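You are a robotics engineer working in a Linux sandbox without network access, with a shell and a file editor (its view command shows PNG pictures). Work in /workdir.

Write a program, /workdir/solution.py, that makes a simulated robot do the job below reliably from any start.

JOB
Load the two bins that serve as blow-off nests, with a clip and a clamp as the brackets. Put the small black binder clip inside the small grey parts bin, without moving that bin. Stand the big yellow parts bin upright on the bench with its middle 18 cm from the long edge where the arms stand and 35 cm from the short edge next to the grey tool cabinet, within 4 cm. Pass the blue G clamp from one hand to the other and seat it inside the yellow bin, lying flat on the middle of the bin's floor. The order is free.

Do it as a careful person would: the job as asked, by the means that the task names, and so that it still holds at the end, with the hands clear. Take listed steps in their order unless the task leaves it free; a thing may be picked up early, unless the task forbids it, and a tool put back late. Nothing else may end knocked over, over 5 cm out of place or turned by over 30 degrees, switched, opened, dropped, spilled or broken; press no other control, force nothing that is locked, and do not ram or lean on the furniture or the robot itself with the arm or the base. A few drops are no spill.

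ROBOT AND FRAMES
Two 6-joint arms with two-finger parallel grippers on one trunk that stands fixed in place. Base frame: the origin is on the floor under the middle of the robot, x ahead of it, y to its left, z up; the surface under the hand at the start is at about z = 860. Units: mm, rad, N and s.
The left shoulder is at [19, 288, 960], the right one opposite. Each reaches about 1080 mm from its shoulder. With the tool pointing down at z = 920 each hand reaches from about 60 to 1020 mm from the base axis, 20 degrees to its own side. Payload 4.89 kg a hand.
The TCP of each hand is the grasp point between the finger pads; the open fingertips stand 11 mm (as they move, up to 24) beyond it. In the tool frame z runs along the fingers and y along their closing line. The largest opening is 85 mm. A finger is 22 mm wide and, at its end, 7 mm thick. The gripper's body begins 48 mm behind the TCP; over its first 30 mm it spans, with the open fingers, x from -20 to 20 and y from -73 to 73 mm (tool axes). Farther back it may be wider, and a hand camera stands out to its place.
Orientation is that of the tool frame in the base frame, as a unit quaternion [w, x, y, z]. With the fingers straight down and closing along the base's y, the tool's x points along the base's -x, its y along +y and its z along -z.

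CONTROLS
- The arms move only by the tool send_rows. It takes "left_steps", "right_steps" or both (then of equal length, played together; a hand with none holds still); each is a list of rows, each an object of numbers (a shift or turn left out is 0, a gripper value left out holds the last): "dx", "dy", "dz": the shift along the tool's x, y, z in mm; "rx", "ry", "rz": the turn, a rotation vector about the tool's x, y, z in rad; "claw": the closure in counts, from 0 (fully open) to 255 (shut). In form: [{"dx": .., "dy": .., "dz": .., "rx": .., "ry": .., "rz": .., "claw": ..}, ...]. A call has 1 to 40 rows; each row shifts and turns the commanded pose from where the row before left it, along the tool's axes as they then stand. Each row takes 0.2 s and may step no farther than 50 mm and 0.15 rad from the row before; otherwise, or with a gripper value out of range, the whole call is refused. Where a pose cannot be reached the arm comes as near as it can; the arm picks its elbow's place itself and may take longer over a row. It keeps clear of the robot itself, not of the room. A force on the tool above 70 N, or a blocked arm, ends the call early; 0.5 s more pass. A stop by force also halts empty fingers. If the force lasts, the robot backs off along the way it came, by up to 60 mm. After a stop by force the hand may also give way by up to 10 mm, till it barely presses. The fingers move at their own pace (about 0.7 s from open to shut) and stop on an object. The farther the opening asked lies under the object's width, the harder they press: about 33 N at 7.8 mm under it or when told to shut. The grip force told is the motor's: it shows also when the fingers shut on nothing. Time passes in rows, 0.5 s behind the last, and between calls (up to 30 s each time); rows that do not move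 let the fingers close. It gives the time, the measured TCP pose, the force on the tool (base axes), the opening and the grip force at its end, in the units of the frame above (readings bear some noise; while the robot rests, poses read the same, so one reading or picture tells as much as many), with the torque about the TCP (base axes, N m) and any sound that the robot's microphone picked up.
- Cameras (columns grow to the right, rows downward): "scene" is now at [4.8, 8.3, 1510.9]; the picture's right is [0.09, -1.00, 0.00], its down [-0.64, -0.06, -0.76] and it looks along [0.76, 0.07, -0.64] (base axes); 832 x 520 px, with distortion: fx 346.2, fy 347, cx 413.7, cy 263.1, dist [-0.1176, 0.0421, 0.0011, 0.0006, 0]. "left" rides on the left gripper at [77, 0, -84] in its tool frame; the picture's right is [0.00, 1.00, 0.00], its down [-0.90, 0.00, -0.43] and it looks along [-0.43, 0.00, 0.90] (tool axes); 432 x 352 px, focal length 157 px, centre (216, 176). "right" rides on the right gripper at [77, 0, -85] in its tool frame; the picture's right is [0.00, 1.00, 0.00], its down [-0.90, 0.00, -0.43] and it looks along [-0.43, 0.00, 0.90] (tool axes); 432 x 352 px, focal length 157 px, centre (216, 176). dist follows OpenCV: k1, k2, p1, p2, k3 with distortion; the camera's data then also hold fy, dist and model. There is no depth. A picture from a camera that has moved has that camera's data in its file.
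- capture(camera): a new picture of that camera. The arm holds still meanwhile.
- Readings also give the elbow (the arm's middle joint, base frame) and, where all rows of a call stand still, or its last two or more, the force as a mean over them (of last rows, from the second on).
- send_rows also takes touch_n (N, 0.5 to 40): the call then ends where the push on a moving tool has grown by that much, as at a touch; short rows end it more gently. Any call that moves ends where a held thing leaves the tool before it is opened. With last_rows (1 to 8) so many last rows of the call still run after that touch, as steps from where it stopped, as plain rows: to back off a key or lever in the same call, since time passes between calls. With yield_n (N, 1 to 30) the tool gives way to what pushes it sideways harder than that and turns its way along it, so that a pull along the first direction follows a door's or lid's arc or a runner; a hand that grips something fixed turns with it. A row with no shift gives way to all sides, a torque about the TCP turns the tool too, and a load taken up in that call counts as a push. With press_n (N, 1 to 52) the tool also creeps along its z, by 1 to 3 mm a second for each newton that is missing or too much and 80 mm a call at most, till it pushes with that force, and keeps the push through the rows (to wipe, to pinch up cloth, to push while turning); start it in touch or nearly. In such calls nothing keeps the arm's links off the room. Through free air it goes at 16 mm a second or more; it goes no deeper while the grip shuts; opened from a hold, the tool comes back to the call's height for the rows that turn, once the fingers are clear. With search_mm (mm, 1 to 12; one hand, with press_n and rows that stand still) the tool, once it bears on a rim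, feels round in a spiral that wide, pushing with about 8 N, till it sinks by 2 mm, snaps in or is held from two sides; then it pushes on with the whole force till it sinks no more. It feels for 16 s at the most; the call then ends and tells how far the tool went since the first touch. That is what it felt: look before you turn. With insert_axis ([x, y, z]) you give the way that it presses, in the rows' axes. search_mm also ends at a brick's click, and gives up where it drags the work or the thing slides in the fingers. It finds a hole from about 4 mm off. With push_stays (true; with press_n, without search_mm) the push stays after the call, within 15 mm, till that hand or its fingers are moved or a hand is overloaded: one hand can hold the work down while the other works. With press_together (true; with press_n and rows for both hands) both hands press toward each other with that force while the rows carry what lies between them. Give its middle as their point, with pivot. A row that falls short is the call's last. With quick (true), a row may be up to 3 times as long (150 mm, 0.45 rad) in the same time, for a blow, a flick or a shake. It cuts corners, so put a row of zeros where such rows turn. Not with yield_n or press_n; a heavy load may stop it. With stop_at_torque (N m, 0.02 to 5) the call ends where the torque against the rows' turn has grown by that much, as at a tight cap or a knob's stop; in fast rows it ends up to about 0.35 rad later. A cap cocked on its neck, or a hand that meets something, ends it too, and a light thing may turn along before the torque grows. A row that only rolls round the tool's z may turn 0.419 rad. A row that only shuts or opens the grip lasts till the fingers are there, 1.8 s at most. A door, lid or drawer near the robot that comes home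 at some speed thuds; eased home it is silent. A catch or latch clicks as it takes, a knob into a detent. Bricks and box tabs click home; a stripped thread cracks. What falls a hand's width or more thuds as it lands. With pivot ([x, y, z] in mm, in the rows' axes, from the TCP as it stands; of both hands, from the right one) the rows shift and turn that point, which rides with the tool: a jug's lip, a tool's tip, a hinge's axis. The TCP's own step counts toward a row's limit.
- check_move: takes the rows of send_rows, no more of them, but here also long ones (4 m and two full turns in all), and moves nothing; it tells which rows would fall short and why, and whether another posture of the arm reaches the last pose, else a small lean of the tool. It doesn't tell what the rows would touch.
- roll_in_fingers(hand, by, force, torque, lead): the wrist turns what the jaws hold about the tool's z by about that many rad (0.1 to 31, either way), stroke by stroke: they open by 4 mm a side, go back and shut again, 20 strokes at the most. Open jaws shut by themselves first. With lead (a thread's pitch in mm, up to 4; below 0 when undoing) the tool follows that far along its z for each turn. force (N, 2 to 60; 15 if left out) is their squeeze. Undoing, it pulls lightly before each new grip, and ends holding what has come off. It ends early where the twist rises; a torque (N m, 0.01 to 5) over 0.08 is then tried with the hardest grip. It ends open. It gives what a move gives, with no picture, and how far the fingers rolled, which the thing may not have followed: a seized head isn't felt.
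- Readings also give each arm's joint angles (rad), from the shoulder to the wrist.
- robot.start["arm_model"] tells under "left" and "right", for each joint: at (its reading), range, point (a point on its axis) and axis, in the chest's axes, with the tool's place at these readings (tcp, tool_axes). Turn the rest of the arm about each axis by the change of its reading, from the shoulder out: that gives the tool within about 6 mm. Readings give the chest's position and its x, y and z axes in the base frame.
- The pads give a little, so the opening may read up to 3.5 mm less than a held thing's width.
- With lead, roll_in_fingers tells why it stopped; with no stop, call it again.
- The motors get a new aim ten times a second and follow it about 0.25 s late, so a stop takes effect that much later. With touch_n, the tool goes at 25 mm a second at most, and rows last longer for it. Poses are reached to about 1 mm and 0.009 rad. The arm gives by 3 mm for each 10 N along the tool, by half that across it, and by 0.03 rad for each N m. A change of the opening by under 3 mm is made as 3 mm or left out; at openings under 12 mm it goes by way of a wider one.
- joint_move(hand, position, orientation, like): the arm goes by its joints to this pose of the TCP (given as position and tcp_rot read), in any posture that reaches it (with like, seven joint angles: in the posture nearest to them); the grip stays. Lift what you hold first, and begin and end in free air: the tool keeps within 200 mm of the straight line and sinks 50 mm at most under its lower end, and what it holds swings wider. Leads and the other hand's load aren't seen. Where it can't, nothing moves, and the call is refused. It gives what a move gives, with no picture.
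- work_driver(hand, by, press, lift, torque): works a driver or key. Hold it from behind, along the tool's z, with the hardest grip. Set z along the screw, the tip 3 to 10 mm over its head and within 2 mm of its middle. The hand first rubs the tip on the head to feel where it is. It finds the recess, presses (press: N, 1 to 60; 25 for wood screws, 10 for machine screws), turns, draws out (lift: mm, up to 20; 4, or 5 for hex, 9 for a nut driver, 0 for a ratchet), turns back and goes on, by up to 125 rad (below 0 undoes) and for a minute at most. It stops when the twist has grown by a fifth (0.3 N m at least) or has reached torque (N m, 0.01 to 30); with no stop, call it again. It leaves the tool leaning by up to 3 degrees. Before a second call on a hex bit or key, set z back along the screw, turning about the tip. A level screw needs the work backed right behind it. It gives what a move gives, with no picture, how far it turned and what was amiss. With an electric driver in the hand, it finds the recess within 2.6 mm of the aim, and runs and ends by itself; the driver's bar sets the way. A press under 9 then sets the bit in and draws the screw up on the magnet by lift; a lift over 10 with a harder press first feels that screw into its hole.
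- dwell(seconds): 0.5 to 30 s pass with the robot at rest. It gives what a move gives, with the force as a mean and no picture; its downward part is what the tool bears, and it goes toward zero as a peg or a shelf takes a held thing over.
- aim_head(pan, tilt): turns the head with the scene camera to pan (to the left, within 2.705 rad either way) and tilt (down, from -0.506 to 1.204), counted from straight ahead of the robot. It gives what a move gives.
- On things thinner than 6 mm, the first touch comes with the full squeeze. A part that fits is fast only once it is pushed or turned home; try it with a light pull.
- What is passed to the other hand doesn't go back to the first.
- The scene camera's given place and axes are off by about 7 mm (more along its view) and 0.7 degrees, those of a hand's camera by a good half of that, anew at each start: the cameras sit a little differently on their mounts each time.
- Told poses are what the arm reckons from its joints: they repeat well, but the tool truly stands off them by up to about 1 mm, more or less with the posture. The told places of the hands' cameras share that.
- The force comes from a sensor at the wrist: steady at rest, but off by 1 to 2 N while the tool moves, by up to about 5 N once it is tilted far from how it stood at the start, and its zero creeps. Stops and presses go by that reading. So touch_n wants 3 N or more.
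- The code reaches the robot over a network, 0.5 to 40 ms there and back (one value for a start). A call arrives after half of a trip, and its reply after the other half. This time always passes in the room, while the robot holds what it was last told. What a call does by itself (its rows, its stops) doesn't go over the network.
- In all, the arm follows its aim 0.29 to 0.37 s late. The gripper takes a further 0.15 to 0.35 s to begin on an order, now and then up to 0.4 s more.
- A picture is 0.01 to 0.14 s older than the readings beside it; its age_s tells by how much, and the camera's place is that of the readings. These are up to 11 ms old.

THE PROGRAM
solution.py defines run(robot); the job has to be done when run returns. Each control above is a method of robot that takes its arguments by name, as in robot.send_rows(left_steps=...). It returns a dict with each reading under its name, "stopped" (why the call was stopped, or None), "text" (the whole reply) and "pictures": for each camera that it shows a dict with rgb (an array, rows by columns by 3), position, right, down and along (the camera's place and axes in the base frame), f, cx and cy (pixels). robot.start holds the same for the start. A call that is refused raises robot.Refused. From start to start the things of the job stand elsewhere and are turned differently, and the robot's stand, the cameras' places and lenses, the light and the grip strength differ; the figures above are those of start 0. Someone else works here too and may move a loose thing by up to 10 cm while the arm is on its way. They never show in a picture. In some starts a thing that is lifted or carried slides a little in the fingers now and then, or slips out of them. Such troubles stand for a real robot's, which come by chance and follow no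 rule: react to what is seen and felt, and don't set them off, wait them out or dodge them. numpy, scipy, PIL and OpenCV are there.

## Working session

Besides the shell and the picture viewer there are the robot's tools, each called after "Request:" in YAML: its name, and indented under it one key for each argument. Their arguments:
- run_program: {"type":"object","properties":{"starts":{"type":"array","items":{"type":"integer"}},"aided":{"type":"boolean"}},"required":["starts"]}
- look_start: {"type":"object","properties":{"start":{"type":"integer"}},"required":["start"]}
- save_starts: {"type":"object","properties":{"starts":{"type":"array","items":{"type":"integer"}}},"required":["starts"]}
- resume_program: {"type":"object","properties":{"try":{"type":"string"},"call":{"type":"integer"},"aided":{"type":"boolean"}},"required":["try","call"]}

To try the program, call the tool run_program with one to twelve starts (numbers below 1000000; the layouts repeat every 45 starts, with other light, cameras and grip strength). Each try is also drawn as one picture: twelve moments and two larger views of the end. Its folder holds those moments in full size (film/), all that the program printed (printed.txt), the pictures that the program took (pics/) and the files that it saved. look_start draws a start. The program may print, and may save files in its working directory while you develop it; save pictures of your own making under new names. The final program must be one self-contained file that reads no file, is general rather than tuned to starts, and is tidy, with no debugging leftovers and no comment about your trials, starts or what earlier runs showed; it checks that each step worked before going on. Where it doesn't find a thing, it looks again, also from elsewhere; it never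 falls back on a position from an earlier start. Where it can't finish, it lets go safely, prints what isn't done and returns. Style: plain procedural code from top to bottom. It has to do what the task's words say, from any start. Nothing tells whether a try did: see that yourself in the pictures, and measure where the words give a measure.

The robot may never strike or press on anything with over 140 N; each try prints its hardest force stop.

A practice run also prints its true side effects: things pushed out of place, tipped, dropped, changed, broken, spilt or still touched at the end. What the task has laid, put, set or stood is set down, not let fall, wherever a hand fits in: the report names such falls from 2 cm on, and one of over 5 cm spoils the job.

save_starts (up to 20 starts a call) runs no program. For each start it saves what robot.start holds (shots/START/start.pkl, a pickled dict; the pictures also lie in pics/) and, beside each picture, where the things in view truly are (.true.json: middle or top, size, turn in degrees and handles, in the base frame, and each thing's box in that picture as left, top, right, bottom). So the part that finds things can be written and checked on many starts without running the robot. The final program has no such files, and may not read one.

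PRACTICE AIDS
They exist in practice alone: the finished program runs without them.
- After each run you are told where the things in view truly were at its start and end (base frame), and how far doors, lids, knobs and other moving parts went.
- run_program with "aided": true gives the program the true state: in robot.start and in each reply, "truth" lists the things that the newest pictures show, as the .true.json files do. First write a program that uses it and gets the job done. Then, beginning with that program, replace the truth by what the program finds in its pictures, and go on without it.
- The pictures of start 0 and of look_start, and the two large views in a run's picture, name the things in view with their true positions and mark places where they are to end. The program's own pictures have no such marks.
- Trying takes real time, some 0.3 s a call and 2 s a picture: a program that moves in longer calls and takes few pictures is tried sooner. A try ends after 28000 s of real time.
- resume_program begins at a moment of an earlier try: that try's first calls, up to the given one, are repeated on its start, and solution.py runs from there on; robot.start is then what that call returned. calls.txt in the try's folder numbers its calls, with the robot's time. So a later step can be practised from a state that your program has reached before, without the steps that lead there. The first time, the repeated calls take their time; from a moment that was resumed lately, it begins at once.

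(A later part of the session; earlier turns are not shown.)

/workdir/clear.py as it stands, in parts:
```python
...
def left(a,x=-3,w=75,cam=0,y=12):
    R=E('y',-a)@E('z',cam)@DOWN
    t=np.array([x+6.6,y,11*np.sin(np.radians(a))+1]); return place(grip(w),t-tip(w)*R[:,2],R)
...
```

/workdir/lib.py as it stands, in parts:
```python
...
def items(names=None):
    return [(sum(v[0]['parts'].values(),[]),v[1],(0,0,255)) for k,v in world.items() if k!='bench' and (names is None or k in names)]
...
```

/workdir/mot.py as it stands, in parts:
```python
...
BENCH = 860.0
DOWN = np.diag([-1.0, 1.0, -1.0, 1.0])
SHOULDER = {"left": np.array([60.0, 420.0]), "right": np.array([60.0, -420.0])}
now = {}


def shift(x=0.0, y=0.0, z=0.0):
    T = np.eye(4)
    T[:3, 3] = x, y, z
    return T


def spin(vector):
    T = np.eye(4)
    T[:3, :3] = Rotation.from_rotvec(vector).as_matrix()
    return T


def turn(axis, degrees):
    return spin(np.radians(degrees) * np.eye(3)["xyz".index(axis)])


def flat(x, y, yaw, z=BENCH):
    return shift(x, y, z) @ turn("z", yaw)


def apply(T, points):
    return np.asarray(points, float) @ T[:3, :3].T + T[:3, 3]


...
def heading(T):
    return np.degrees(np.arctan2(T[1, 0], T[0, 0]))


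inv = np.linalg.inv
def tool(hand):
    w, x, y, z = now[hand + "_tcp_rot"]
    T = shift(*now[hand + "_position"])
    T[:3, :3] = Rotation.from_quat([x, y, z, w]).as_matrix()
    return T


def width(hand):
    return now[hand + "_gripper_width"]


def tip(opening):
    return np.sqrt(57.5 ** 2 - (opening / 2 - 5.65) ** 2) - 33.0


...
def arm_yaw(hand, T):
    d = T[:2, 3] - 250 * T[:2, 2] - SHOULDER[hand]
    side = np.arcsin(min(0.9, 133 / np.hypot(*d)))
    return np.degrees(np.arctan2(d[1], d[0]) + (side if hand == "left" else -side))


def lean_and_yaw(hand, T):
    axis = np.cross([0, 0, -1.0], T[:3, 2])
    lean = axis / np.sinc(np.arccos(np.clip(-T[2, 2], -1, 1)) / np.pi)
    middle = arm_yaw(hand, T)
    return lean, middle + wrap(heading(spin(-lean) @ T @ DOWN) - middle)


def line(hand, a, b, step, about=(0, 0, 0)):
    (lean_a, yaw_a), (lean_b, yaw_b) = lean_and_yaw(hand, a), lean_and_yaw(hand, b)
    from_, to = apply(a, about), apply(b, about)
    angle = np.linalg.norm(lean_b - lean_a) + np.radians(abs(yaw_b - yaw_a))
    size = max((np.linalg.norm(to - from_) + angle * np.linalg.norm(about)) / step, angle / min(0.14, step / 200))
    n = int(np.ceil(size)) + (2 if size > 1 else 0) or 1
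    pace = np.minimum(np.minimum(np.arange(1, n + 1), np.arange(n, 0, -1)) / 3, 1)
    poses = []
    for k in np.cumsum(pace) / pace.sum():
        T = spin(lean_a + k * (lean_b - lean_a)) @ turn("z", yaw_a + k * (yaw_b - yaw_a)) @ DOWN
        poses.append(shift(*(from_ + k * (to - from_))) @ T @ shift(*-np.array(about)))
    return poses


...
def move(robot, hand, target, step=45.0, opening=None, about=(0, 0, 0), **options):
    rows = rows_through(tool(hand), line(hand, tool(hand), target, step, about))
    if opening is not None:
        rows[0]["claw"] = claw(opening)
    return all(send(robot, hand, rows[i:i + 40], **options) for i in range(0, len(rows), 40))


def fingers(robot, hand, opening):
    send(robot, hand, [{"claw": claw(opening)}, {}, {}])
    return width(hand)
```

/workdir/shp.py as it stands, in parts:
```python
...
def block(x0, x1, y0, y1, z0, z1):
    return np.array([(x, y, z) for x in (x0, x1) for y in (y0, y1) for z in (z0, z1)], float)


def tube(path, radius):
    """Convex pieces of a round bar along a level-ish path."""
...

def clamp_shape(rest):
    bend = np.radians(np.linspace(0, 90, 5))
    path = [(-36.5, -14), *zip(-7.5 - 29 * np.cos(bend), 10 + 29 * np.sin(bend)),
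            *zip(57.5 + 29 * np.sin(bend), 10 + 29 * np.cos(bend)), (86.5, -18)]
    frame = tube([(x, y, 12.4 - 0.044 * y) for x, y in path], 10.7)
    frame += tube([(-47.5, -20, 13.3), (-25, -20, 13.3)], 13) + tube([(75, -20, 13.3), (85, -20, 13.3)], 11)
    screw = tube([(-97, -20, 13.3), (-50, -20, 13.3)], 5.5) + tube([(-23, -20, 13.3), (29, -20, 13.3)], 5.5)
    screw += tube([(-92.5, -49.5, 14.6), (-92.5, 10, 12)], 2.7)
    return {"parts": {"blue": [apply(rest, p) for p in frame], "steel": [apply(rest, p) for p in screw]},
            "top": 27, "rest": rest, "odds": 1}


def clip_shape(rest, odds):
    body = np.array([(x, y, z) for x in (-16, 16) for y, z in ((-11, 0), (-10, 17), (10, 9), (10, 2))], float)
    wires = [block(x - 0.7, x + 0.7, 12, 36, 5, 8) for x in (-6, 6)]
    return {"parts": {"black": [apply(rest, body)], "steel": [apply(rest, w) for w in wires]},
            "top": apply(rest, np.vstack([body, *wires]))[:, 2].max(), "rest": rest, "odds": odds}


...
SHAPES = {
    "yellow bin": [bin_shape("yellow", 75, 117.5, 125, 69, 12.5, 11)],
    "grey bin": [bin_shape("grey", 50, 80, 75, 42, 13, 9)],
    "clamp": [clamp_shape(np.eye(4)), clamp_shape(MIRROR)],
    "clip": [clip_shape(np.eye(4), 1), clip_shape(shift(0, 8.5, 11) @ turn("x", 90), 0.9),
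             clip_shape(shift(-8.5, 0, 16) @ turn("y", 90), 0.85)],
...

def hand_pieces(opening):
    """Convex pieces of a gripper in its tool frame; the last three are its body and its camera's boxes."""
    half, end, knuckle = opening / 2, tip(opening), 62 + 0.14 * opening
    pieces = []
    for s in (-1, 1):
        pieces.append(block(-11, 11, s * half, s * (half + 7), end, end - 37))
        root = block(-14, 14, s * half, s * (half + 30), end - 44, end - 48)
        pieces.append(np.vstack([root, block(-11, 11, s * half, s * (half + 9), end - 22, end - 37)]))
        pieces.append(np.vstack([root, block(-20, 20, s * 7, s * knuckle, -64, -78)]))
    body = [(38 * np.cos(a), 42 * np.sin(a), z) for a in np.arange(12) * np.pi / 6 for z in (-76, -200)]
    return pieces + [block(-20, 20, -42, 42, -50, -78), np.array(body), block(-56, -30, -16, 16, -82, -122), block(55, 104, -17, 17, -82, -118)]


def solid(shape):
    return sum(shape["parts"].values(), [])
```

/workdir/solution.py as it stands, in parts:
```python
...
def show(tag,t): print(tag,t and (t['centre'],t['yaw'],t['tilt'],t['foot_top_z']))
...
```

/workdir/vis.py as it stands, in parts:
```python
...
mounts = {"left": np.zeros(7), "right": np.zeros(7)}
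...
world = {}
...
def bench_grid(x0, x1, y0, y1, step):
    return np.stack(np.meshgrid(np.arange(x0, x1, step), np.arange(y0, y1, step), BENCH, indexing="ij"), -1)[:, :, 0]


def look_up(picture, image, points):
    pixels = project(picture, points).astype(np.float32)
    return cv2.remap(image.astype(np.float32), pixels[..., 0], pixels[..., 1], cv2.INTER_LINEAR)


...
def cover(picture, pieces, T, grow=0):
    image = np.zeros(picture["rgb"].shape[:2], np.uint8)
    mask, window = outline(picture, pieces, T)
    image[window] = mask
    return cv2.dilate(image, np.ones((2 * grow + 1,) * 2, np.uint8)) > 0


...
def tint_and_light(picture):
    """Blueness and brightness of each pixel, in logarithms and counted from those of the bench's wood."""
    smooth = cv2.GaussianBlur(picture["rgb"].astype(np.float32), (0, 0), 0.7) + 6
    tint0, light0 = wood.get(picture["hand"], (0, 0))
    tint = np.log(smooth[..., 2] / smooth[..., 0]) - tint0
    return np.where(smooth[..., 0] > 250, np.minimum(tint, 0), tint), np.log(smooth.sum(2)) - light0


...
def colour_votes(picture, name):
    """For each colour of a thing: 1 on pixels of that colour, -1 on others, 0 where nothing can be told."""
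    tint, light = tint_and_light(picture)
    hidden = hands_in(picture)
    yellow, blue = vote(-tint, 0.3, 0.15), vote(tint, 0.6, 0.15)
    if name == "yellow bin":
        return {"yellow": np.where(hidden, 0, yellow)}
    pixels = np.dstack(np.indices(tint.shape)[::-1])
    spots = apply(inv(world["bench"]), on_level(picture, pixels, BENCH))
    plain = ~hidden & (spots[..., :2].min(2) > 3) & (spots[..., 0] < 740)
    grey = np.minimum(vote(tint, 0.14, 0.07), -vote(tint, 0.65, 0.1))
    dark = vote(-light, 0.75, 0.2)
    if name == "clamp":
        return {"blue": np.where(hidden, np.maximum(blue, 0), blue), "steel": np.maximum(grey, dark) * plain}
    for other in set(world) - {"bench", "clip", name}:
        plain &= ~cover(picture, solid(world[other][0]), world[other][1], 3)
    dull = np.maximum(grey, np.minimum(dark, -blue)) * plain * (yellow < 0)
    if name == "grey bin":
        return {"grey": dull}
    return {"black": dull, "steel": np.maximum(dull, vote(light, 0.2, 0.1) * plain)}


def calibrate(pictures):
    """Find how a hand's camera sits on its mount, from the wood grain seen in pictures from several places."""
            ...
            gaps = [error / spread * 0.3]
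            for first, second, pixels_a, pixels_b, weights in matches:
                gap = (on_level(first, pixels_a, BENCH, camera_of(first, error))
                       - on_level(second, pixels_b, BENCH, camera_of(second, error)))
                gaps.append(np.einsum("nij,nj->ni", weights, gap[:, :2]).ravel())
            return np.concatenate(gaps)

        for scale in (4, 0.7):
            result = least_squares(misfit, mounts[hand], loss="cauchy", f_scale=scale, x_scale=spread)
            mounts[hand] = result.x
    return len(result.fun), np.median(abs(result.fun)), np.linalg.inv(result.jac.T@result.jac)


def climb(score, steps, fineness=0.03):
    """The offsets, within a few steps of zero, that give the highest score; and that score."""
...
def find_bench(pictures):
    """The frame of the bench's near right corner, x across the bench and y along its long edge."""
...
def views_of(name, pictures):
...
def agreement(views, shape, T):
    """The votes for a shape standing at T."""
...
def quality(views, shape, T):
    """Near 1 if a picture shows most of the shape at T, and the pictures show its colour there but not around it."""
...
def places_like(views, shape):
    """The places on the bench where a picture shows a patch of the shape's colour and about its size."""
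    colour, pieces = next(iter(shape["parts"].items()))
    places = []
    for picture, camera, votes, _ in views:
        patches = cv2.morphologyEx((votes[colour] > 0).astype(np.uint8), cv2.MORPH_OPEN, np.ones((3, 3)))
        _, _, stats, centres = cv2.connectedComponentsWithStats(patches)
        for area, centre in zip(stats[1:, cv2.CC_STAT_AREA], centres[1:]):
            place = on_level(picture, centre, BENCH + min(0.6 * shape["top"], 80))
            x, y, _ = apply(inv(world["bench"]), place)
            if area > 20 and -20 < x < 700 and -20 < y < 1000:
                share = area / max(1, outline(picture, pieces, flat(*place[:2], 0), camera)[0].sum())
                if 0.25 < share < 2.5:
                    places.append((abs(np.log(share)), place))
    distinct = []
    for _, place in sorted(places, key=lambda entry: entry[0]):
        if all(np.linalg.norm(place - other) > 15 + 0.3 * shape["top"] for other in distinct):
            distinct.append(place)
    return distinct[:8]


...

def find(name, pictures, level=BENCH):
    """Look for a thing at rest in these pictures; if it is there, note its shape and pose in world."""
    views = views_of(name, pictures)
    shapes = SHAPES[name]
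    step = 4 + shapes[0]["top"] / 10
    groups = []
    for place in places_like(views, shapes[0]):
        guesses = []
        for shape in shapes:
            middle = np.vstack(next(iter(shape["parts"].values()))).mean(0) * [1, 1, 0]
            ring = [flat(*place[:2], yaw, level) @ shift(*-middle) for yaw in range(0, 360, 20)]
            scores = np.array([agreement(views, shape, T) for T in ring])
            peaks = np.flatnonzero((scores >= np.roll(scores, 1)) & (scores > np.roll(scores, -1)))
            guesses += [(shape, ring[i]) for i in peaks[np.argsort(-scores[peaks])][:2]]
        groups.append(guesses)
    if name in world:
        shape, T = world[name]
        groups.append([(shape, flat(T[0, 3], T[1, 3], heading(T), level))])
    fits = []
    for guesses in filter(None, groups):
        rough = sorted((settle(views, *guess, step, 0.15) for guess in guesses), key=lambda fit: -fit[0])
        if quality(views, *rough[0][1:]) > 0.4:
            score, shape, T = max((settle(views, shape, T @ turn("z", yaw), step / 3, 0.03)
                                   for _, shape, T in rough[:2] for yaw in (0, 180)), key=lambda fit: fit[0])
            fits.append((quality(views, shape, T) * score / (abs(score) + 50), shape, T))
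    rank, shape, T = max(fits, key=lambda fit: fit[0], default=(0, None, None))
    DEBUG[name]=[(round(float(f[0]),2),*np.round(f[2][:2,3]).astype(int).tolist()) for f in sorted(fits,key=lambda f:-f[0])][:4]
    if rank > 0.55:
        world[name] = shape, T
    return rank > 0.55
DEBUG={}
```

View /workdir/v/a.png

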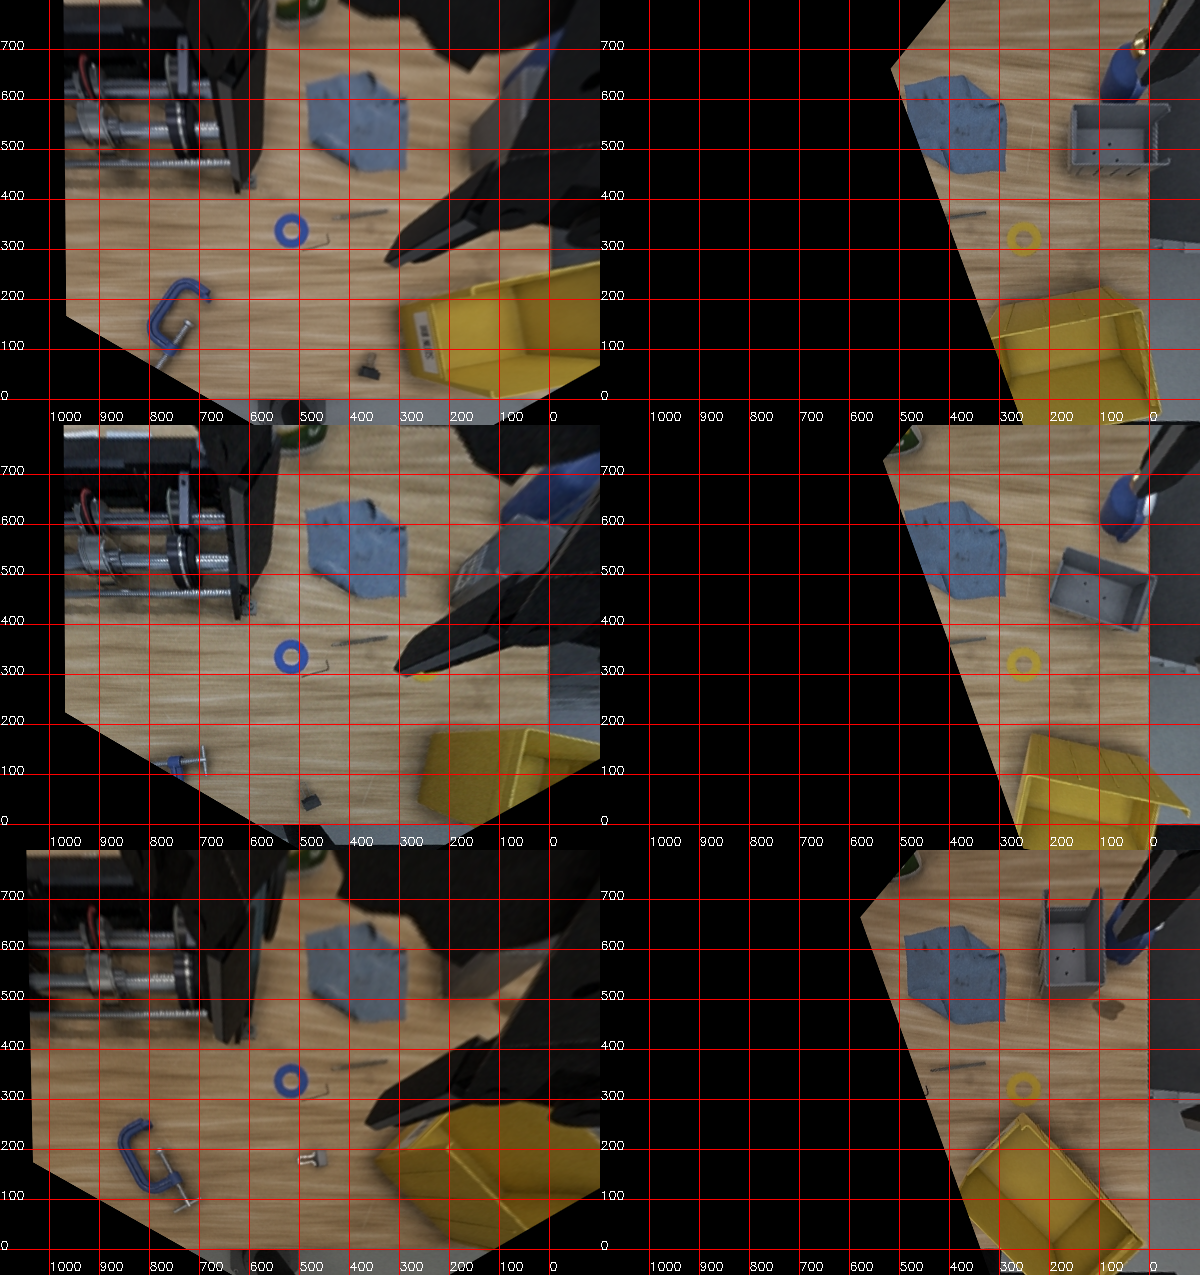

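```bash
cd /workdir && python3 - <<'E'
import re
s=open('shp.py').read()
old=s[s.index('def clamp_shape'):s.index('def clip_shape')]
new='''def clamp_shape(rest):
    """A G clamp with its anvil toward +x and its spine toward +y."""
    bend = np.radians(np.linspace(0, 90, 5))
    path = [(-37, -19), *zip(-9.5 - 27.5 * np.cos(bend), 11.2 + 27.5 * np.sin(bend)),
            *zip(59 + 27.5 * np.sin(bend), 11.2 + 27.5 * np.cos(bend)), (86.5, -18.5)]
    frame = tube([(x, y, 12.4 - 0.044 * y) for x, y in path], 10)
    frame += tube([(-44, -20.5, 13.3), (-27, -20.5, 13.3)], 12) + tube([(74, -20.5, 13.3), (82, -20.5, 13.3)], 10.5)
    screw = tube([(-97, -20.5, 13.3), (-50, -20.5, 13.3)], 6.5) + tube([(-23, -20.5, 13.3), (29, -20.5, 13.3)], 6.5)
    screw += tube([(-92.5, -49.5, 14.6), (-92.5, 11.5, 12)], 2.7)
    return {"parts": {"blue": [apply(rest, p) for p in frame], "steel": [apply(rest, p) for p in screw]},
            "top": 27, "rest": rest, "odds": 1}


'''
s=s.replace(old,new)
s=s.replace('''def hand_pieces(''','''# The tall things that belong to the workplace, in the bench's frame: the scoring machine,
# the oil can and its spout, the tool cabinet, and what stands along the wall.
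FIXTURES = [block(400, 760, 590, 1150, 0, 155), block(565, 635, 20, 90, 0, 100), block(585, 640, 20, 80, 0, 210),
            block(280, 800, -500, -15, 0, 105), block(720, 800, -15, 1150, 0, 300)]


def hand_pieces(''')
open('shp.py','w').write(s)

v=open('vis.py').read()
v=v.replace('''    return len(result.fun), np.median(abs(result.fun)), np.linalg.inv(result.jac.T@result.jac)
''','')
v=v.replace('''            result = least_squares(misfit, mounts[hand], loss="cauchy", f_scale=scale, x_scale=spread)
            mounts[hand] = result.x
''','''            mounts[hand] = least_squares(misfit, mounts[hand], loss="cauchy", f_scale=scale, x_scale=spread).x
''')
v=re.sub(r'    DEBUG\[name\].*\n','',v).replace('DEBUG={}','')
v=v.replace('def find(name, pictures, level=BENCH):','def find(name, pictures):').replace('yaw, level)','yaw)').replace('heading(T), level)','heading(T))')
v=v.replace('''    if name == "yellow bin":
        return''','''    if name == "yellow bin":
        if "clamp" in world:
            hidden |= cover(picture, solid(world["clamp"][0]), world["clamp"][1], 3) & (yellow < 0)
        return''')
v=v.replace('''            x, y, _ = apply(inv(world["bench"]), place)
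            if area > 20 and -20 < x < 700 and -20 < y < 1000:''','''            x, y, _ = apply(inv(world["bench"]), place)
            if area > 20 and -20 < x < (700 if y < 570 else 390) and -20 < y < 1000:''')
open('vis.py','w').write(v.rstrip()+'\n')

m=open('mot.py').read()
m=m.replace('''now = {}
''','''REACH = 905.0
now = {}
''')
m=m.replace('''def line(hand''','''def twist(hand, T):
    """How far the wrist is turned from the middle of its range, in degrees."""
    return abs(lean_and_yaw(hand, T)[1] - arm_yaw(hand, T))


def stretch(hand, T):
    """How far the wrist is from the shoulder."""
    return np.linalg.norm(apply(T, (0, 0, -242)) - [*SHOULDER[hand], 960])


def can_reach(hand, T):
    return stretch(hand, T) < REACH and twist(hand, T) < 168


def within_reach(hand, T):
    """The pose, leaned back toward the shoulder as far as the arm needs."""
    x, y = T[:2, 3] - SHOULDER[hand]
    angle = np.clip((stretch(hand, T) - REACH) / 220, 0, 0.6)
    return shift(*T[:3, 3]) @ spin(angle * np.array([y, -x, 0]) / np.hypot(x, y)) @ shift(*-T[:3, 3]) @ T


def line(hand''')
m=m.replace("line(hand, tool(hand), target, step, about))","line(hand, tool(hand), within_reach(hand, target), step, about))")
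open('mot.py','w').write(m)
E
cat > job.py <<'E'


# ---------------------------------------------------------------- looking

HIGH = 1105.0
PARK = {"left": flat(430, 620, 0, 1200) @ DOWN, "right": flat(450, -330, 0, 1200) @ DOWN}
ROUND = {"left": [(520, 200, -30, 1130), (450, 480, 0, 1060), (560, 380, 75, 1100), (430, 330, -100, 1160)],
         "right": [(480, -230, 60, 1160), (620, -80, 0, 1130), (700, -200, -70, 1180), (450, 20, -20, 1140)]}
sights = {}


def travel(robot, hand, target, opening=86):
    """Take an empty hand to a pose, at a height where nothing is in its way."""
    if tool(hand)[2, 3] < HIGH - 10:
        move(robot, hand, shift(z=HIGH - tool(hand)[2, 3]) @ tool(hand))
    arrived = move(robot, hand, shift(z=max(0, HIGH - target[2, 3])) @ target, opening=opening)
    return arrived and (target[2, 3] > HIGH - 1 or move(robot, hand, target, step=30))


def park(robot, hand):
    if np.linalg.norm(tool(hand)[:3, 3] - PARK[hand][:3, 3]) > 30:
        travel(robot, hand, PARK[hand])


def make_way_for(robot, hand):
    park(robot, "left" if hand == "right" else "right")


def take(robot, hand):
    picture = robot.capture(camera=hand)["pictures"][hand]
    return dict(picture, hand=hand, hands={h: (tool(h), width(h)) for h in SHOULDER})


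def look_round(robot, turned=0):
    """Pictures of the whole work area, from several places with each hand's camera."""
    pictures = []
    for hand, poses in ROUND.items():
        make_way_for(robot, hand)
        for x, y, yaw, z in poses:
            travel(robot, hand, flat(x, y, yaw + turned, z) @ DOWN)
            pictures.append(take(robot, hand))
    return pictures


def see(robot, hand, name):
    """Find a thing in a new picture, helped by the last ones if it has stayed where it was."""
    picture = take(robot, hand)
    stayed = quality(views_of(name, [picture]), *world[name]) > 0.5
    sights[name] = (sights.get(name, [])[-2:] if stayed else []) + [picture]
    return find(name, sights[name])


def look_down_on(robot, name, offset=(0, 0)):
    """Look for a thing from above the place where it was last, or from beside that."""
    x, y = world[name][1][:2, 3] + offset
    hand = "left" if y > 180 else "right"
    poses = [flat(x, y, yaw, HIGH) @ DOWN @ shift(x=-37) for yaw in range(0, 360, 30)]
    make_way_for(robot, hand)
    travel(robot, hand, min((T for T in poses if twist(hand, T) < 160),
                            key=lambda T: max(stretch(hand, T), REACH - 20) + twist(hand, T) / 20))
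    return see(robot, hand, name)


def locate(robot, name):
    """Get a good view of a thing: seek it where it was last, then round there, then all over the bench."""
    offsets = [(0, 0), (0, 120), (0, -120), (120, 0)] if name in world else []
    if any(look_down_on(robot, name, offset) for offset in offsets):
        overhead = np.linalg.norm(sights[name][-1]["position"][:2] - world[name][1][:2, 3]) < 65
        return overhead or look_down_on(robot, name)
    sights[name] = []
    return find(name, look_round(robot, 45)) and look_down_on(robot, name)


def marks_on_grey_floor():
    """The area, in square mm, that stands out from the grey bin's floor in the last picture of it."""
    picture = sights["grey bin"][-1]
    floor = apply(world["grey bin"][1] @ shift(z=8 - BENCH), bench_grid(-38, 39, -66, 67, 1))
    light = look_up(picture, tint_and_light(picture)[1], floor)
    return np.count_nonzero(abs(light - np.median(light)) > 0.25)


def as_held(robot, hand, grip, cameras):
    """The grip as the clamp truly sits in it: it can slide between the pads, and swing about them and its spine."""
    views = views_of("clamp", [take(robot, camera) for camera in cameras])
    wrist = tool(hand)
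    T = wrist @ inv(grip["pose"])
    pads = apply(wrist, (0, 0, tip(grip["held"]) - 10))

    def moved(v):
        swing = spin(np.radians(v[2]) * wrist[:3, 1]) @ spin(np.radians(v[3]) * T[:3, 0])
        return shift(*(pads + wrist[:3, [0, 2]] @ v[:2])) @ swing @ shift(*-pads) @ T

    best = np.zeros(4)
    for steps in ((6, 6, 10, 10), (-3, -3, -5, -5), (1, 1, 2, 2)):
        best += climb(lambda v: agreement(views, world["clamp"][0], moved(best + v)), steps, 0.08)[0]
    return dict(grip, pose=inv(moved(best)) @ wrist)


# ---------------------------------------------------------------- room on the bench

def cells(points):
    return np.clip((points[:, :2] + [0, 800]) / 2, 0, 899).astype(np.int32)


def relief(without, margin):
    """The heights, on a 2 mm grid, of all that stands on the bench but one thing, widened by a margin."""
    pieces = [apply(world["bench"], piece) for piece in FIXTURES]
    for name in set(world) - {"bench", without}:
        pieces += [apply(world[name][1], piece) for piece in solid(world[name][0])]
    heights = np.full((900, 900), BENCH, np.float32)
    for piece in sorted(pieces, key=lambda piece: piece[:, 2].max()):
        cv2.fillConvexPoly(heights, cv2.convexHull(cells(piece)), piece[:, 2].max() + margin / 3)
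    return cv2.dilate(heights, cv2.getStructuringElement(cv2.MORPH_ELLIPSE, (margin + 1, margin + 1)))


def skin(pieces):
    """Points spread over convex pieces."""
    k = np.array([0, 0.2, 0.4])[:, None, None, None]
    return np.vstack([(k * piece + (1 - k) * piece[:, None]).reshape(-1, 3) for piece in pieces])


def headroom(heights, T, points):
    points = apply(T, points)
    columns, rows = cells(points).T
    return (points[:, 2] - heights[rows, columns]).min()


def ease(hand, reliefs, T, opening):
    """How well a hand fits at a pose: about its clearance in mm, and far below zero if it doesn't fit."""
    points = skin(hand_pieces(opening))
    margins = [margin for margin, heights in reliefs.items() if headroom(heights, T, points) > 0]
    return max(margins) - twist(hand, T) / 100 if margins and can_reach(hand, T) else -1000


def reliefs_round(name):
    return {margin: relief(name, margin) for margin in (2, 4, 6, 10, 16)}


def free_spot(name, near, yaw):
    """A pose for a thing, with bare bench all round, as near as may be to a point."""
    heights, area = relief(name, 4), bench_grid(-105, 106, -105, 106, 5).reshape(-1, 3) - [0, 0, BENCH - 1]
    spots = [world["bench"] @ shift(x, y) for x in (110, 150, 190) for y in range(100, 760, 20)]
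    spot = min(spots, key=lambda T: (headroom(heights, T, area) < 0, np.linalg.norm(T[:2, 3] - near[:2])))
    return flat(*spot[:2, 3], yaw)


def apart(name, a, b):
    """The farthest that any corner of a thing lies from itself at two poses."""
    points = np.vstack(solid(world[name][0]))
    return np.linalg.norm(apply(a, points) - apply(b, points), axis=1).max()


# ---------------------------------------------------------------- gripping, carrying and setting down

LIFT = 32.0


def grip_at(x, y, yaw, lean, held, opening, cost=0.0, z=1.5):
    """A grip in a thing's frame, with the fingers reaching down to z; a lean below 0 is toward the camera."""
    pose = flat(x, y, yaw, z + 11 * abs(np.sin(np.radians(lean)))) @ turn("y", lean) @ DOWN @ shift(z=-tip(held))
    return {"pose": pose, "held": held, "opening": opening, "cost": cost + abs(lean) / 7}


def best_grip(hand, name, grips, *places):
    """The grip that leaves the hand most room, both where the thing lies and at these places; None if none fits."""
    reliefs = reliefs_round(name)
    scores = [min(ease(hand, reliefs, T @ grip["pose"], grip["opening"]) for T in (world[name][1], *places))
              - grip["cost"] for grip in grips]
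    return grips[np.argmax(scores)] if max(scores) > -100 else None


def holding(hand, grip):
    return 0.4 * grip["held"] < width(hand) < grip["held"] + 6


def note_held(hand, name, grip):
    world[name], sights[name] = (world[name][0], tool(hand) @ inv(grip["pose"])), []


def pick(robot, hand, name, grip):
    """Close a hand on a thing, looking twice on the way down in case it has been moved."""
    shape, planned = world[name]
    make_way_for(robot, hand)
    going = travel(robot, hand, shift(z=130) @ planned @ grip["pose"], grip["opening"])
    for height, step in ((45, 5), (0, 3)):
        going = (going and see(robot, hand, name) and world[name][0] is shape
                 and apart(name, planned, world[name][1]) < 12
                 and move(robot, hand, shift(z=height) @ world[name][1] @ grip["pose"], step, touch_n=6))
    if not going:
        return False
    fingers(robot, hand, 0)
    sights[name] = []
    if holding(hand, grip):
        return True
    let_go(robot, hand, name, grip)
    return False


def route(hand, name, grip, target):
    """Two legs that take a held thing over a pose of the tool, each as low as what stands there allows."""
    heights, about = relief(name, 12), inv(grip["pose"])[:3, 3]
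    points = skin(hand_pieces(grip["held"]) + [apply(inv(grip["pose"]), piece) for piece in solid(world[name][0])])
    start = shift(z=target[2, 3] - tool(hand)[2, 3]) @ tool(hand)
    ends = np.array([apply(T, about)[:2] for T in (start, target)])
    corners = [*ends, *apply(world["bench"], bench_grid(60, 560, 60, 900, 40).reshape(-1, 3))[:, :2]]
    best, legs = np.inf, None
    for corner in sorted(corners, key=lambda corner: np.linalg.norm(ends - corner, axis=1).sum()):
        if np.linalg.norm(ends - corner, axis=1).sum() / 20 > best:
            break
        for T, end in zip((start, target), ends):
            via = shift(*(corner - end)) @ T
            cost, option = 0 if T is start and can_reach(hand, via) or can_reach(hand, via) else 1000, []
            for a, b in ((start, via), (via, target)):
                poses = line(hand, a, b, 20, about)
                lift = LIFT - min(headroom(heights, pose, points) for pose in (a, *poses))
                cost += len(poses) * (1 + max(0, lift - LIFT) / 40)
                option += [shift(z=lift) @ a, shift(z=lift) @ b]
            if cost < best:
                best, legs = cost, option
    return legs


def carry(robot, hand, name, grip, target):
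    """Bring a held thing over a pose of the tool; False if it is lost or stopped on the way."""
    about = inv(grip["pose"])[:3, 3]
    arrived = all(move(robot, hand, T, 20, about=about) and holding(hand, grip) for T in route(hand, name, grip, target))
    note_held(hand, name, grip)
    return arrived


def lower(robot, hand, target, early=15):
    """Go down to a pose, the last of the way slowly, or till something bears; gives the height that is left."""
    if move(robot, hand, shift(z=early) @ target, 5, touch_n=6):
        move(robot, hand, target, 2, touch_n=9)
    return tool(hand)[2, 3] - target[2, 3]


def let_go(robot, hand, name, grip):
    """Open the fingers a little and draw them out upward."""
    note_held(hand, name, grip)
    fingers(robot, hand, grip["held"] + 11)
    move(robot, hand, shift(z=50) @ tool(hand), 5, touch_n=8)
    move(robot, hand, shift(z=max(0, 1010 - tool(hand)[2, 3])) @ tool(hand), 12)


def put_aside(robot, hand, name, grip):
    """Empty a hand: what it still holds is set down on free bench."""
    if holding(hand, grip):
        T = tool(hand) @ inv(grip["pose"])
        target = free_spot(name, T[:2, 3], heading(T)) @ grip["pose"]
        carry(robot, hand, name, grip, target)
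        if holding(hand, grip):
            lower(robot, hand, shift(z=target[2, 3] - tool(hand)[2, 3]) @ tool(hand))
    let_go(robot, hand, name, grip)


def move_thing(robot, hand, name, grips, place):
    """Try to take a thing to another place on the bench; False if no grip fits."""
    grip = best_grip(hand, name, grips, place)
    if grip and pick(robot, hand, name, grip):
        if carry(robot, hand, name, grip, place @ grip["pose"]):
            lower(robot, hand, place @ grip["pose"])
            let_go(robot, hand, name, grip)
        else:
            put_aside(robot, hand, name, grip)
    return grip is not None


def put_into(robot, name, grip, bin_name, pose_in_bin, slack):
    """Try to set what the right hand holds down in a bin, where it may bear up to slack above that pose."""
    for _ in range(3):
        planned = world[bin_name][1]
        if not carry(robot, "right", name, grip, planned @ pose_in_bin) or not see(robot, "right", bin_name):
            break
        if apart(bin_name, planned, world[bin_name][1]) > 15:
            continue
        target = world[bin_name][1] @ pose_in_bin
        move(robot, "right", shift(z=tool("right")[2, 3] - target[2, 3]) @ target, 10)
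        if lower(robot, "right", target, slack) < slack or not holding("right", grip):
            return let_go(robot, "right", name, grip)
        sights[bin_name] = []
    put_aside(robot, "right", name, grip)


# ---------------------------------------------------------------- the job

TRIES = 8
GOAL = shift(180, 350)
OFFERING = flat(160, 680, -90, 0)
notes = {}


def clip_grips():
    """Grips from all sides; the one across the clip's width is the firmest."""
    shape = world["clip"][0]
    grips = []
    for yaw in np.arange(0, 360, 22.5):
        across = apply(turn("z", -yaw), np.vstack(solid(shape)))[:, 1]
        held = np.ptp(across)
        x, y, _ = apply(turn("z", yaw), (0, across.min() + held / 2, 0))
        cost = 0 if abs(held - 32) < 0.5 else 7 + abs(held - 32) / 10
        grips += [grip_at(x, y, yaw, lean, held, held + spare, cost + 30 / spare)
                  for lean in (0, -15, 15, -30, 30) for spare in (22, 10)]
    return grips


def clip_in_grey_bin(grip):
    """The tool's pose in the grey bin's frame that holds the clip just over the floor, with the camera in the clear."""
    load = apply(DOWN @ inv(grip["pose"]), np.vstack(solid(world["clip"][0])))
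    middle = (load.max(0) + load.min(0)) / 2
    z = 9 - min(load[:, 2].min(), -tip(grip["held"]))
    poses = [flat(0, -4, yaw, z) @ shift(x=-middle[0] / 2) @ DOWN for yaw in (90, -90)]
    reliefs, T = reliefs_round("grey bin"), world["grey bin"][1]
    toward_free_bench = world["bench"][:2, :2] @ (-1, 0.6)
    return max(poses, key=lambda pose: ease("right", reliefs, within_reach("right", T @ pose) @ shift(z=-1), 50)
               + (T @ pose)[:2, 0] @ toward_free_bench)


def put_clip(robot):
    """Put the clip in the grey bin; True once it is seen there."""
    for tries_left in range(TRIES, -1, -1):
        if not locate(robot, "grey bin"):
            return False
        marks = marks_on_grey_floor()
        if marks > notes.setdefault("marks on the empty floor", marks) + 120:
            return True
        if not tries_left or not locate(robot, "clip"):
            return False
        grip = best_grip("right", "clip", clip_grips())
        if not grip:
            spot = free_spot("clip", apply(world["bench"], (150, 400, 0)), heading(world["clip"][1]))
            if not move_thing(robot, "left", "clip", clip_grips(), spot):
                return False
        elif pick(robot, "right", "clip", grip):
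            put_into(robot, "clip", grip, "grey bin", clip_in_grey_bin(grip), 15)


def stand_bin(robot):
    """Stand the yellow bin at its place, its low front toward the cabinet; True once it is seen there."""
    goal = world["bench"] @ GOAL
    grips = [grip_at(x, 0, yaw, 0, 3, 40, z=99) for x in (73.5, -73.5) for yaw in (90, -90)]
    for tries_left in range(TRIES, -1, -1):
        if not locate(robot, "yellow bin"):
            return False
        off = inv(goal) @ world["yellow bin"][1]
        if np.hypot(*off[:2, 3]) < 20 and abs(heading(off)) < 15:
            return True
        if not tries_left or not move_thing(robot, "right", "yellow bin", grips, goal):
            return False


def for_face_up(grip):
    """A grip on the clamp, mirrored if the clamp lies on its other face."""
    rest = world["clamp"][0]["rest"]
    return dict(grip, pose=rest @ grip["pose"] @ rest)


def clamp_grips():
    """Grips across screw and spine together, and on the spine alone."""
    return [for_face_up(grip_at(x, y, yaw, lean, held, opening, cost))
            for x, y, held, opening, cost in ((6, 12, 76.5, 86, 0), (10, 39, 21, 42, 5))
            for yaw in (0, 180) for lean in (0, -15, 15, -30, 30)]


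def spine_grip(x, y, z, roll, lean):
    """The grip on the clamp's spine that fits into the yellow bin, with the camera over the anvil."""
    pose = shift(x, y, z) @ turn("x", roll) @ turn("y", lean) @ turn("z", 180) @ DOWN @ shift(z=11 - tip(21.5))
    return for_face_up({"pose": pose, "held": 21, "opening": 42, "cost": 0})


def lay_clamp_ready(robot):
    """Lay the clamp where both hands reach it, the anvil toward the right one; True once it is seen there."""
    place = world["bench"] @ OFFERING
    for tries_left in range(TRIES, -1, -1):
        if not locate(robot, "clamp"):
            return False
        if apart("clamp", place, world["clamp"][1]) < 20:
            return True
        if not tries_left or not move_thing(robot, "left", "clamp", clamp_grips(), place):
            return False


def pass_clamp(robot):
    """Try to lift the clamp with the left hand and take it over with the right; gives the right one's grip."""
    offer, grip = for_face_up(grip_at(3.6, 12, 0, -40, 76.5, 86, z=1)), spine_grip(28, 39, 10.7, 12, 12)
    if not pick(robot, "left", "clamp", offer):
        return None
    resting = tool("left")
    meeting = shift(z=60) @ resting @ inv(offer["pose"]) @ grip["pose"]
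    going = (travel(robot, "right", meeting @ shift(z=-120), grip["opening"])
             and move(robot, "left", shift(z=60) @ resting, 8) and holding("left", offer))
    if going:
        seen = tool("left") @ inv(as_held(robot, "left", offer, SHOULDER)["pose"]) @ grip["pose"]
        drift = (inv(meeting) @ seen @ shift(z=tip(21.5) - 11))[:3, 3] - (0, 0, tip(21.5) - 11)
        meeting = meeting @ shift(0, *drift[1:])
        going = (np.linalg.norm(drift) < 10 and seen[:3, 2] @ meeting[:3, 2] > np.cos(0.3)
                 and move(robot, "right", meeting @ shift(z=-35), 15) and holding("left", offer)
                 and move(robot, "right", meeting, 4, touch_n=6))
    if going:
        fingers(robot, "right", 0)
    if not (going and holding("right", grip) and holding("left", offer)):
        fingers(robot, "right", grip["opening"])
        move(robot, "right", meeting @ shift(z=-120), 10)
        if holding("left", offer):
            lower(robot, "left", resting)
        let_go(robot, "left", "clamp", offer)
        return None
    fingers(robot, "left", 86)
    notes["passed"] = holding("right", grip)
    move(robot, "left", tool("left") @ shift(z=-80), 10)
    if holding("right", grip):
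        grip = as_held(robot, "right", grip, SHOULDER)
    park(robot, "left")
    return grip


def take_clamp_again(robot):
    """Try to pick the clamp up with the right hand, since it mustn't go back to the left; gives the grip."""
    grip = best_grip("right", "clamp", [for_face_up(grip_at(26, 39, 180, lean, 21, 40, cost))
                                        for lean, cost in ((-12, 0), (0, 3), (-22, 0))])
    if not grip:
        move_thing(robot, "right", "clamp", clamp_grips(), free_spot("clamp", apply(world["bench"], (150, 300, 0)), -90))
    return grip if grip and pick(robot, "right", "clamp", grip) else None


def clamp_in_yellow_bin(grip):
    """The tool's pose in the yellow bin's frame that lays the clamp on the middle of the floor.

    The hand is rolled over the screw, so that its knuckles pass between the walls."""
    x = apply(grip["pose"], (0, 0, tip(21.5) - 11))[0]
    lean = np.clip(np.degrees(np.arcsin(-grip["pose"][0, 2])), 0, 12)
    return turn("z", -90) @ spine_grip(x, 31, 13, 21, lean)["pose"]


def seat_clamp(robot):
    """Pass the clamp from the left hand to the right and seat it; True once it is seen on the middle of the floor."""
    for tries_left in range(TRIES, -1, -1):
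        if not (locate(robot, "yellow bin") and locate(robot, "clamp")):
            return False
        x, y, _ = (inv(world["yellow bin"][1]) @ world["clamp"][1])[:3, 3]
        if abs(x) < 75 and abs(y) < 117:
            return notes.get("passed") and np.hypot(x, y) < 20
        if not tries_left:
            return False
        if notes.get("passed"):
            grip = take_clamp_again(robot)
        elif apart("clamp", world["bench"] @ OFFERING, world["clamp"][1]) < 20 or lay_clamp_ready(robot):
            grip = pass_clamp(robot)
        else:
            return False
        if grip:
            put_into(robot, "clamp", grip, "yellow bin", clamp_in_yellow_bin(grip), 30)


def survey(robot):
    """Calibrate the hands' cameras, and find the bench and the things on it."""
    pictures = look_round(robot)
    for hand in SHOULDER:
        calibrate([picture for picture in pictures if picture["hand"] == hand])
    world["bench"] = find_bench(pictures)
    missed = [name for name in SHAPES if not find(name, pictures)]
    for name in missed:
        locate(robot, name)


def run(robot):
    now.update(robot.start)
    survey(robot)
    put_clip(robot)
    lay_clamp_ready(robot)
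    stand_bin(robot)
    seat_clamp(robot)
    done = {"the clip is not in the grey bin": put_clip(robot),
            "the yellow bin does not stand at its place": stand_bin(robot),
            "the clamp is not passed over and seated in the yellow bin": seat_clamp(robot)}
    for hand in SHOULDER:
        park(robot, hand)
    for text, worked in done.items():
        if not worked:
            print("Not done:", text)
E
cat > dev.py <<'E'


# ======== development wrapper (not part of the final program)
import pickle, time, traceback
LOG = []; LINES = []; TRUTH = {}
def _key(t): return {'binder clip':'clip','g clamp':'clamp'}.get(t['name']) or (t['name']=='parts bin' and ('yellow bin' if t['size'][0]==150 else 'grey bin'))
def _say(*a): LINES.append('%5.0f ' % now.get('time', 0) + ' '.join(str(x) for x in a))
def _pose(T): return '(%.0f,%.0f,%.0f|%.0f)' % (*T[:3, 3], heading(T))
def _w(): return {k: v if k == 'bench' else ([i for i, q in enumerate(SHAPES[k]) if q is v[0]][0], v[1]) for k, v in world.items()}
def take(robot, hand):
    r = robot.capture(camera=hand)
    p = dict(r["pictures"][hand], hand=hand, hands={h: (tool(h), width(h)) for h in SHOULDER})
    p['truth'] = r.get('truth') or []; p['world'] = _w(); p['n'] = len(LOG); LOG.append(p)
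    return p
def _wrap(fn, show):
    f = globals()[fn]
    def g(*a, **k):
        t0 = time.process_time(); r = f(*a, **k)
        s = show(r, *a, **k)
        if s is not None: _say(fn, s, '[%.0fs]' % (time.process_time() - t0) if time.process_time() - t0 > 5 else '')
        return r
    globals()[fn] = g
def _found(r, name, pics):
    s = '%s %s pics%s' % (name, bool(r), [p['n'] for p in pics][-3:])
    if r:
        sh, T = world[name]; s += ' v%d %s q%.2f' % (_w()[name][0], _pose(T), quality(views_of(name, pics[-1:]), sh, T))
        for t in [t for p in pics[::-1] for t in p['truth'] if _key(t) == name][:1]:
            X = flat(t['centre'][0], t['centre'][1], t['yaw']); X = X @ shift(0, -13.5) if name == 'clip' else X
            D = inv(X) @ T; s += ' err(%.1f,%.1f,%.1f) tilt%d' % (D[0, 3], D[1, 3], heading(D), t['tilt'])
    return s
def _grip(g):
    if not g: return 'None'
    return '%s lean%s held%.0f open%.0f' % (_pose(g['pose']), np.round(np.degrees(np.arcsin(-g['pose'][:2, 2]))), g['held'], g['opening'])
def _moved(r, robot, hand, target, *a, **k):
    D = inv(within_reach(hand, target)) @ tool(hand); ang = np.degrees(Rotation.from_matrix(D[:3, :3]).magnitude())
    if not r or np.linalg.norm(D[:3, 3]) > 3 or ang > 2:
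        return '%s to %s off %s %.0fdeg w%.1f F%s %s' % (hand, _pose(target), np.round(tool(hand)[:3, 3] - target[:3, 3], 1), ang, width(hand), now[hand + '_wrist_force'], (now['stopped'] or '')[:90])
_wrap('find', _found)
_wrap('move', _moved)
_wrap('best_grip', lambda r, hand, name, *a: '%s %s %s' % (hand, name, _grip(r)))
_wrap('pick', lambda r, robot, hand, name, g: '%s %s %s w%.1f' % (hand, name, r, width(hand)))
_wrap('route', lambda r, hand, name, *a: ' '.join(_pose(T) for T in r))
_wrap('carry', lambda r, robot, hand, name, *a: '%s %s w%.1f' % (name, r, width(hand)))
_wrap('lower', lambda r, robot, hand, *a: '%s left %.1f w%.1f F%s' % (hand, r, width(hand), now[hand + '_wrist_force']))
_wrap('as_held', lambda r, robot, hand, g, c: '%s %s -> %s' % (hand, _grip(g), _grip(r)))
_wrap('marks_on_grey_floor', lambda r: r)
for _f in ('put_clip', 'stand_bin', 'lay_clamp_ready', 'seat_clamp', 'put_aside', 'look_round'):
    _wrap(_f, lambda r, *a: '== %s' % (r if not isinstance(r, list) else ''))
_wrap('pass_clamp', lambda r, *a: '== %s' % bool(r))
_run = run
def run(robot):
    try:
        _run(robot)
    except Exception:
        print(traceback.format_exc()[-900:]); _say(traceback.format_exc())
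    open('log.txt', 'w').write('\n'.join(LINES))
    pickle.dump({'pics': LOG, 'mounts': mounts, 'wood': wood, 'world': _w()}, open('D.pkl', 'wb'))
E
cat > mk.sh <<'E'
cd /workdir; if [ "$1" = final ]; then cat mot.py shp.py vis.py job.py > solution.py; else cat mot.py shp.py vis.py job.py dev.py > solution.py; fi; python3 -c "import solution"
E
sed -i 's/cost, option = 0 if T is start and can_reach(hand, via) or can_reach(hand, via) else 1000, \[\]/cost, option = 0 if can_reach(hand, via) else 1000, []/' job.py
sh mk.sh; wc -l solution.py
```

```text
1040 solution.py
```

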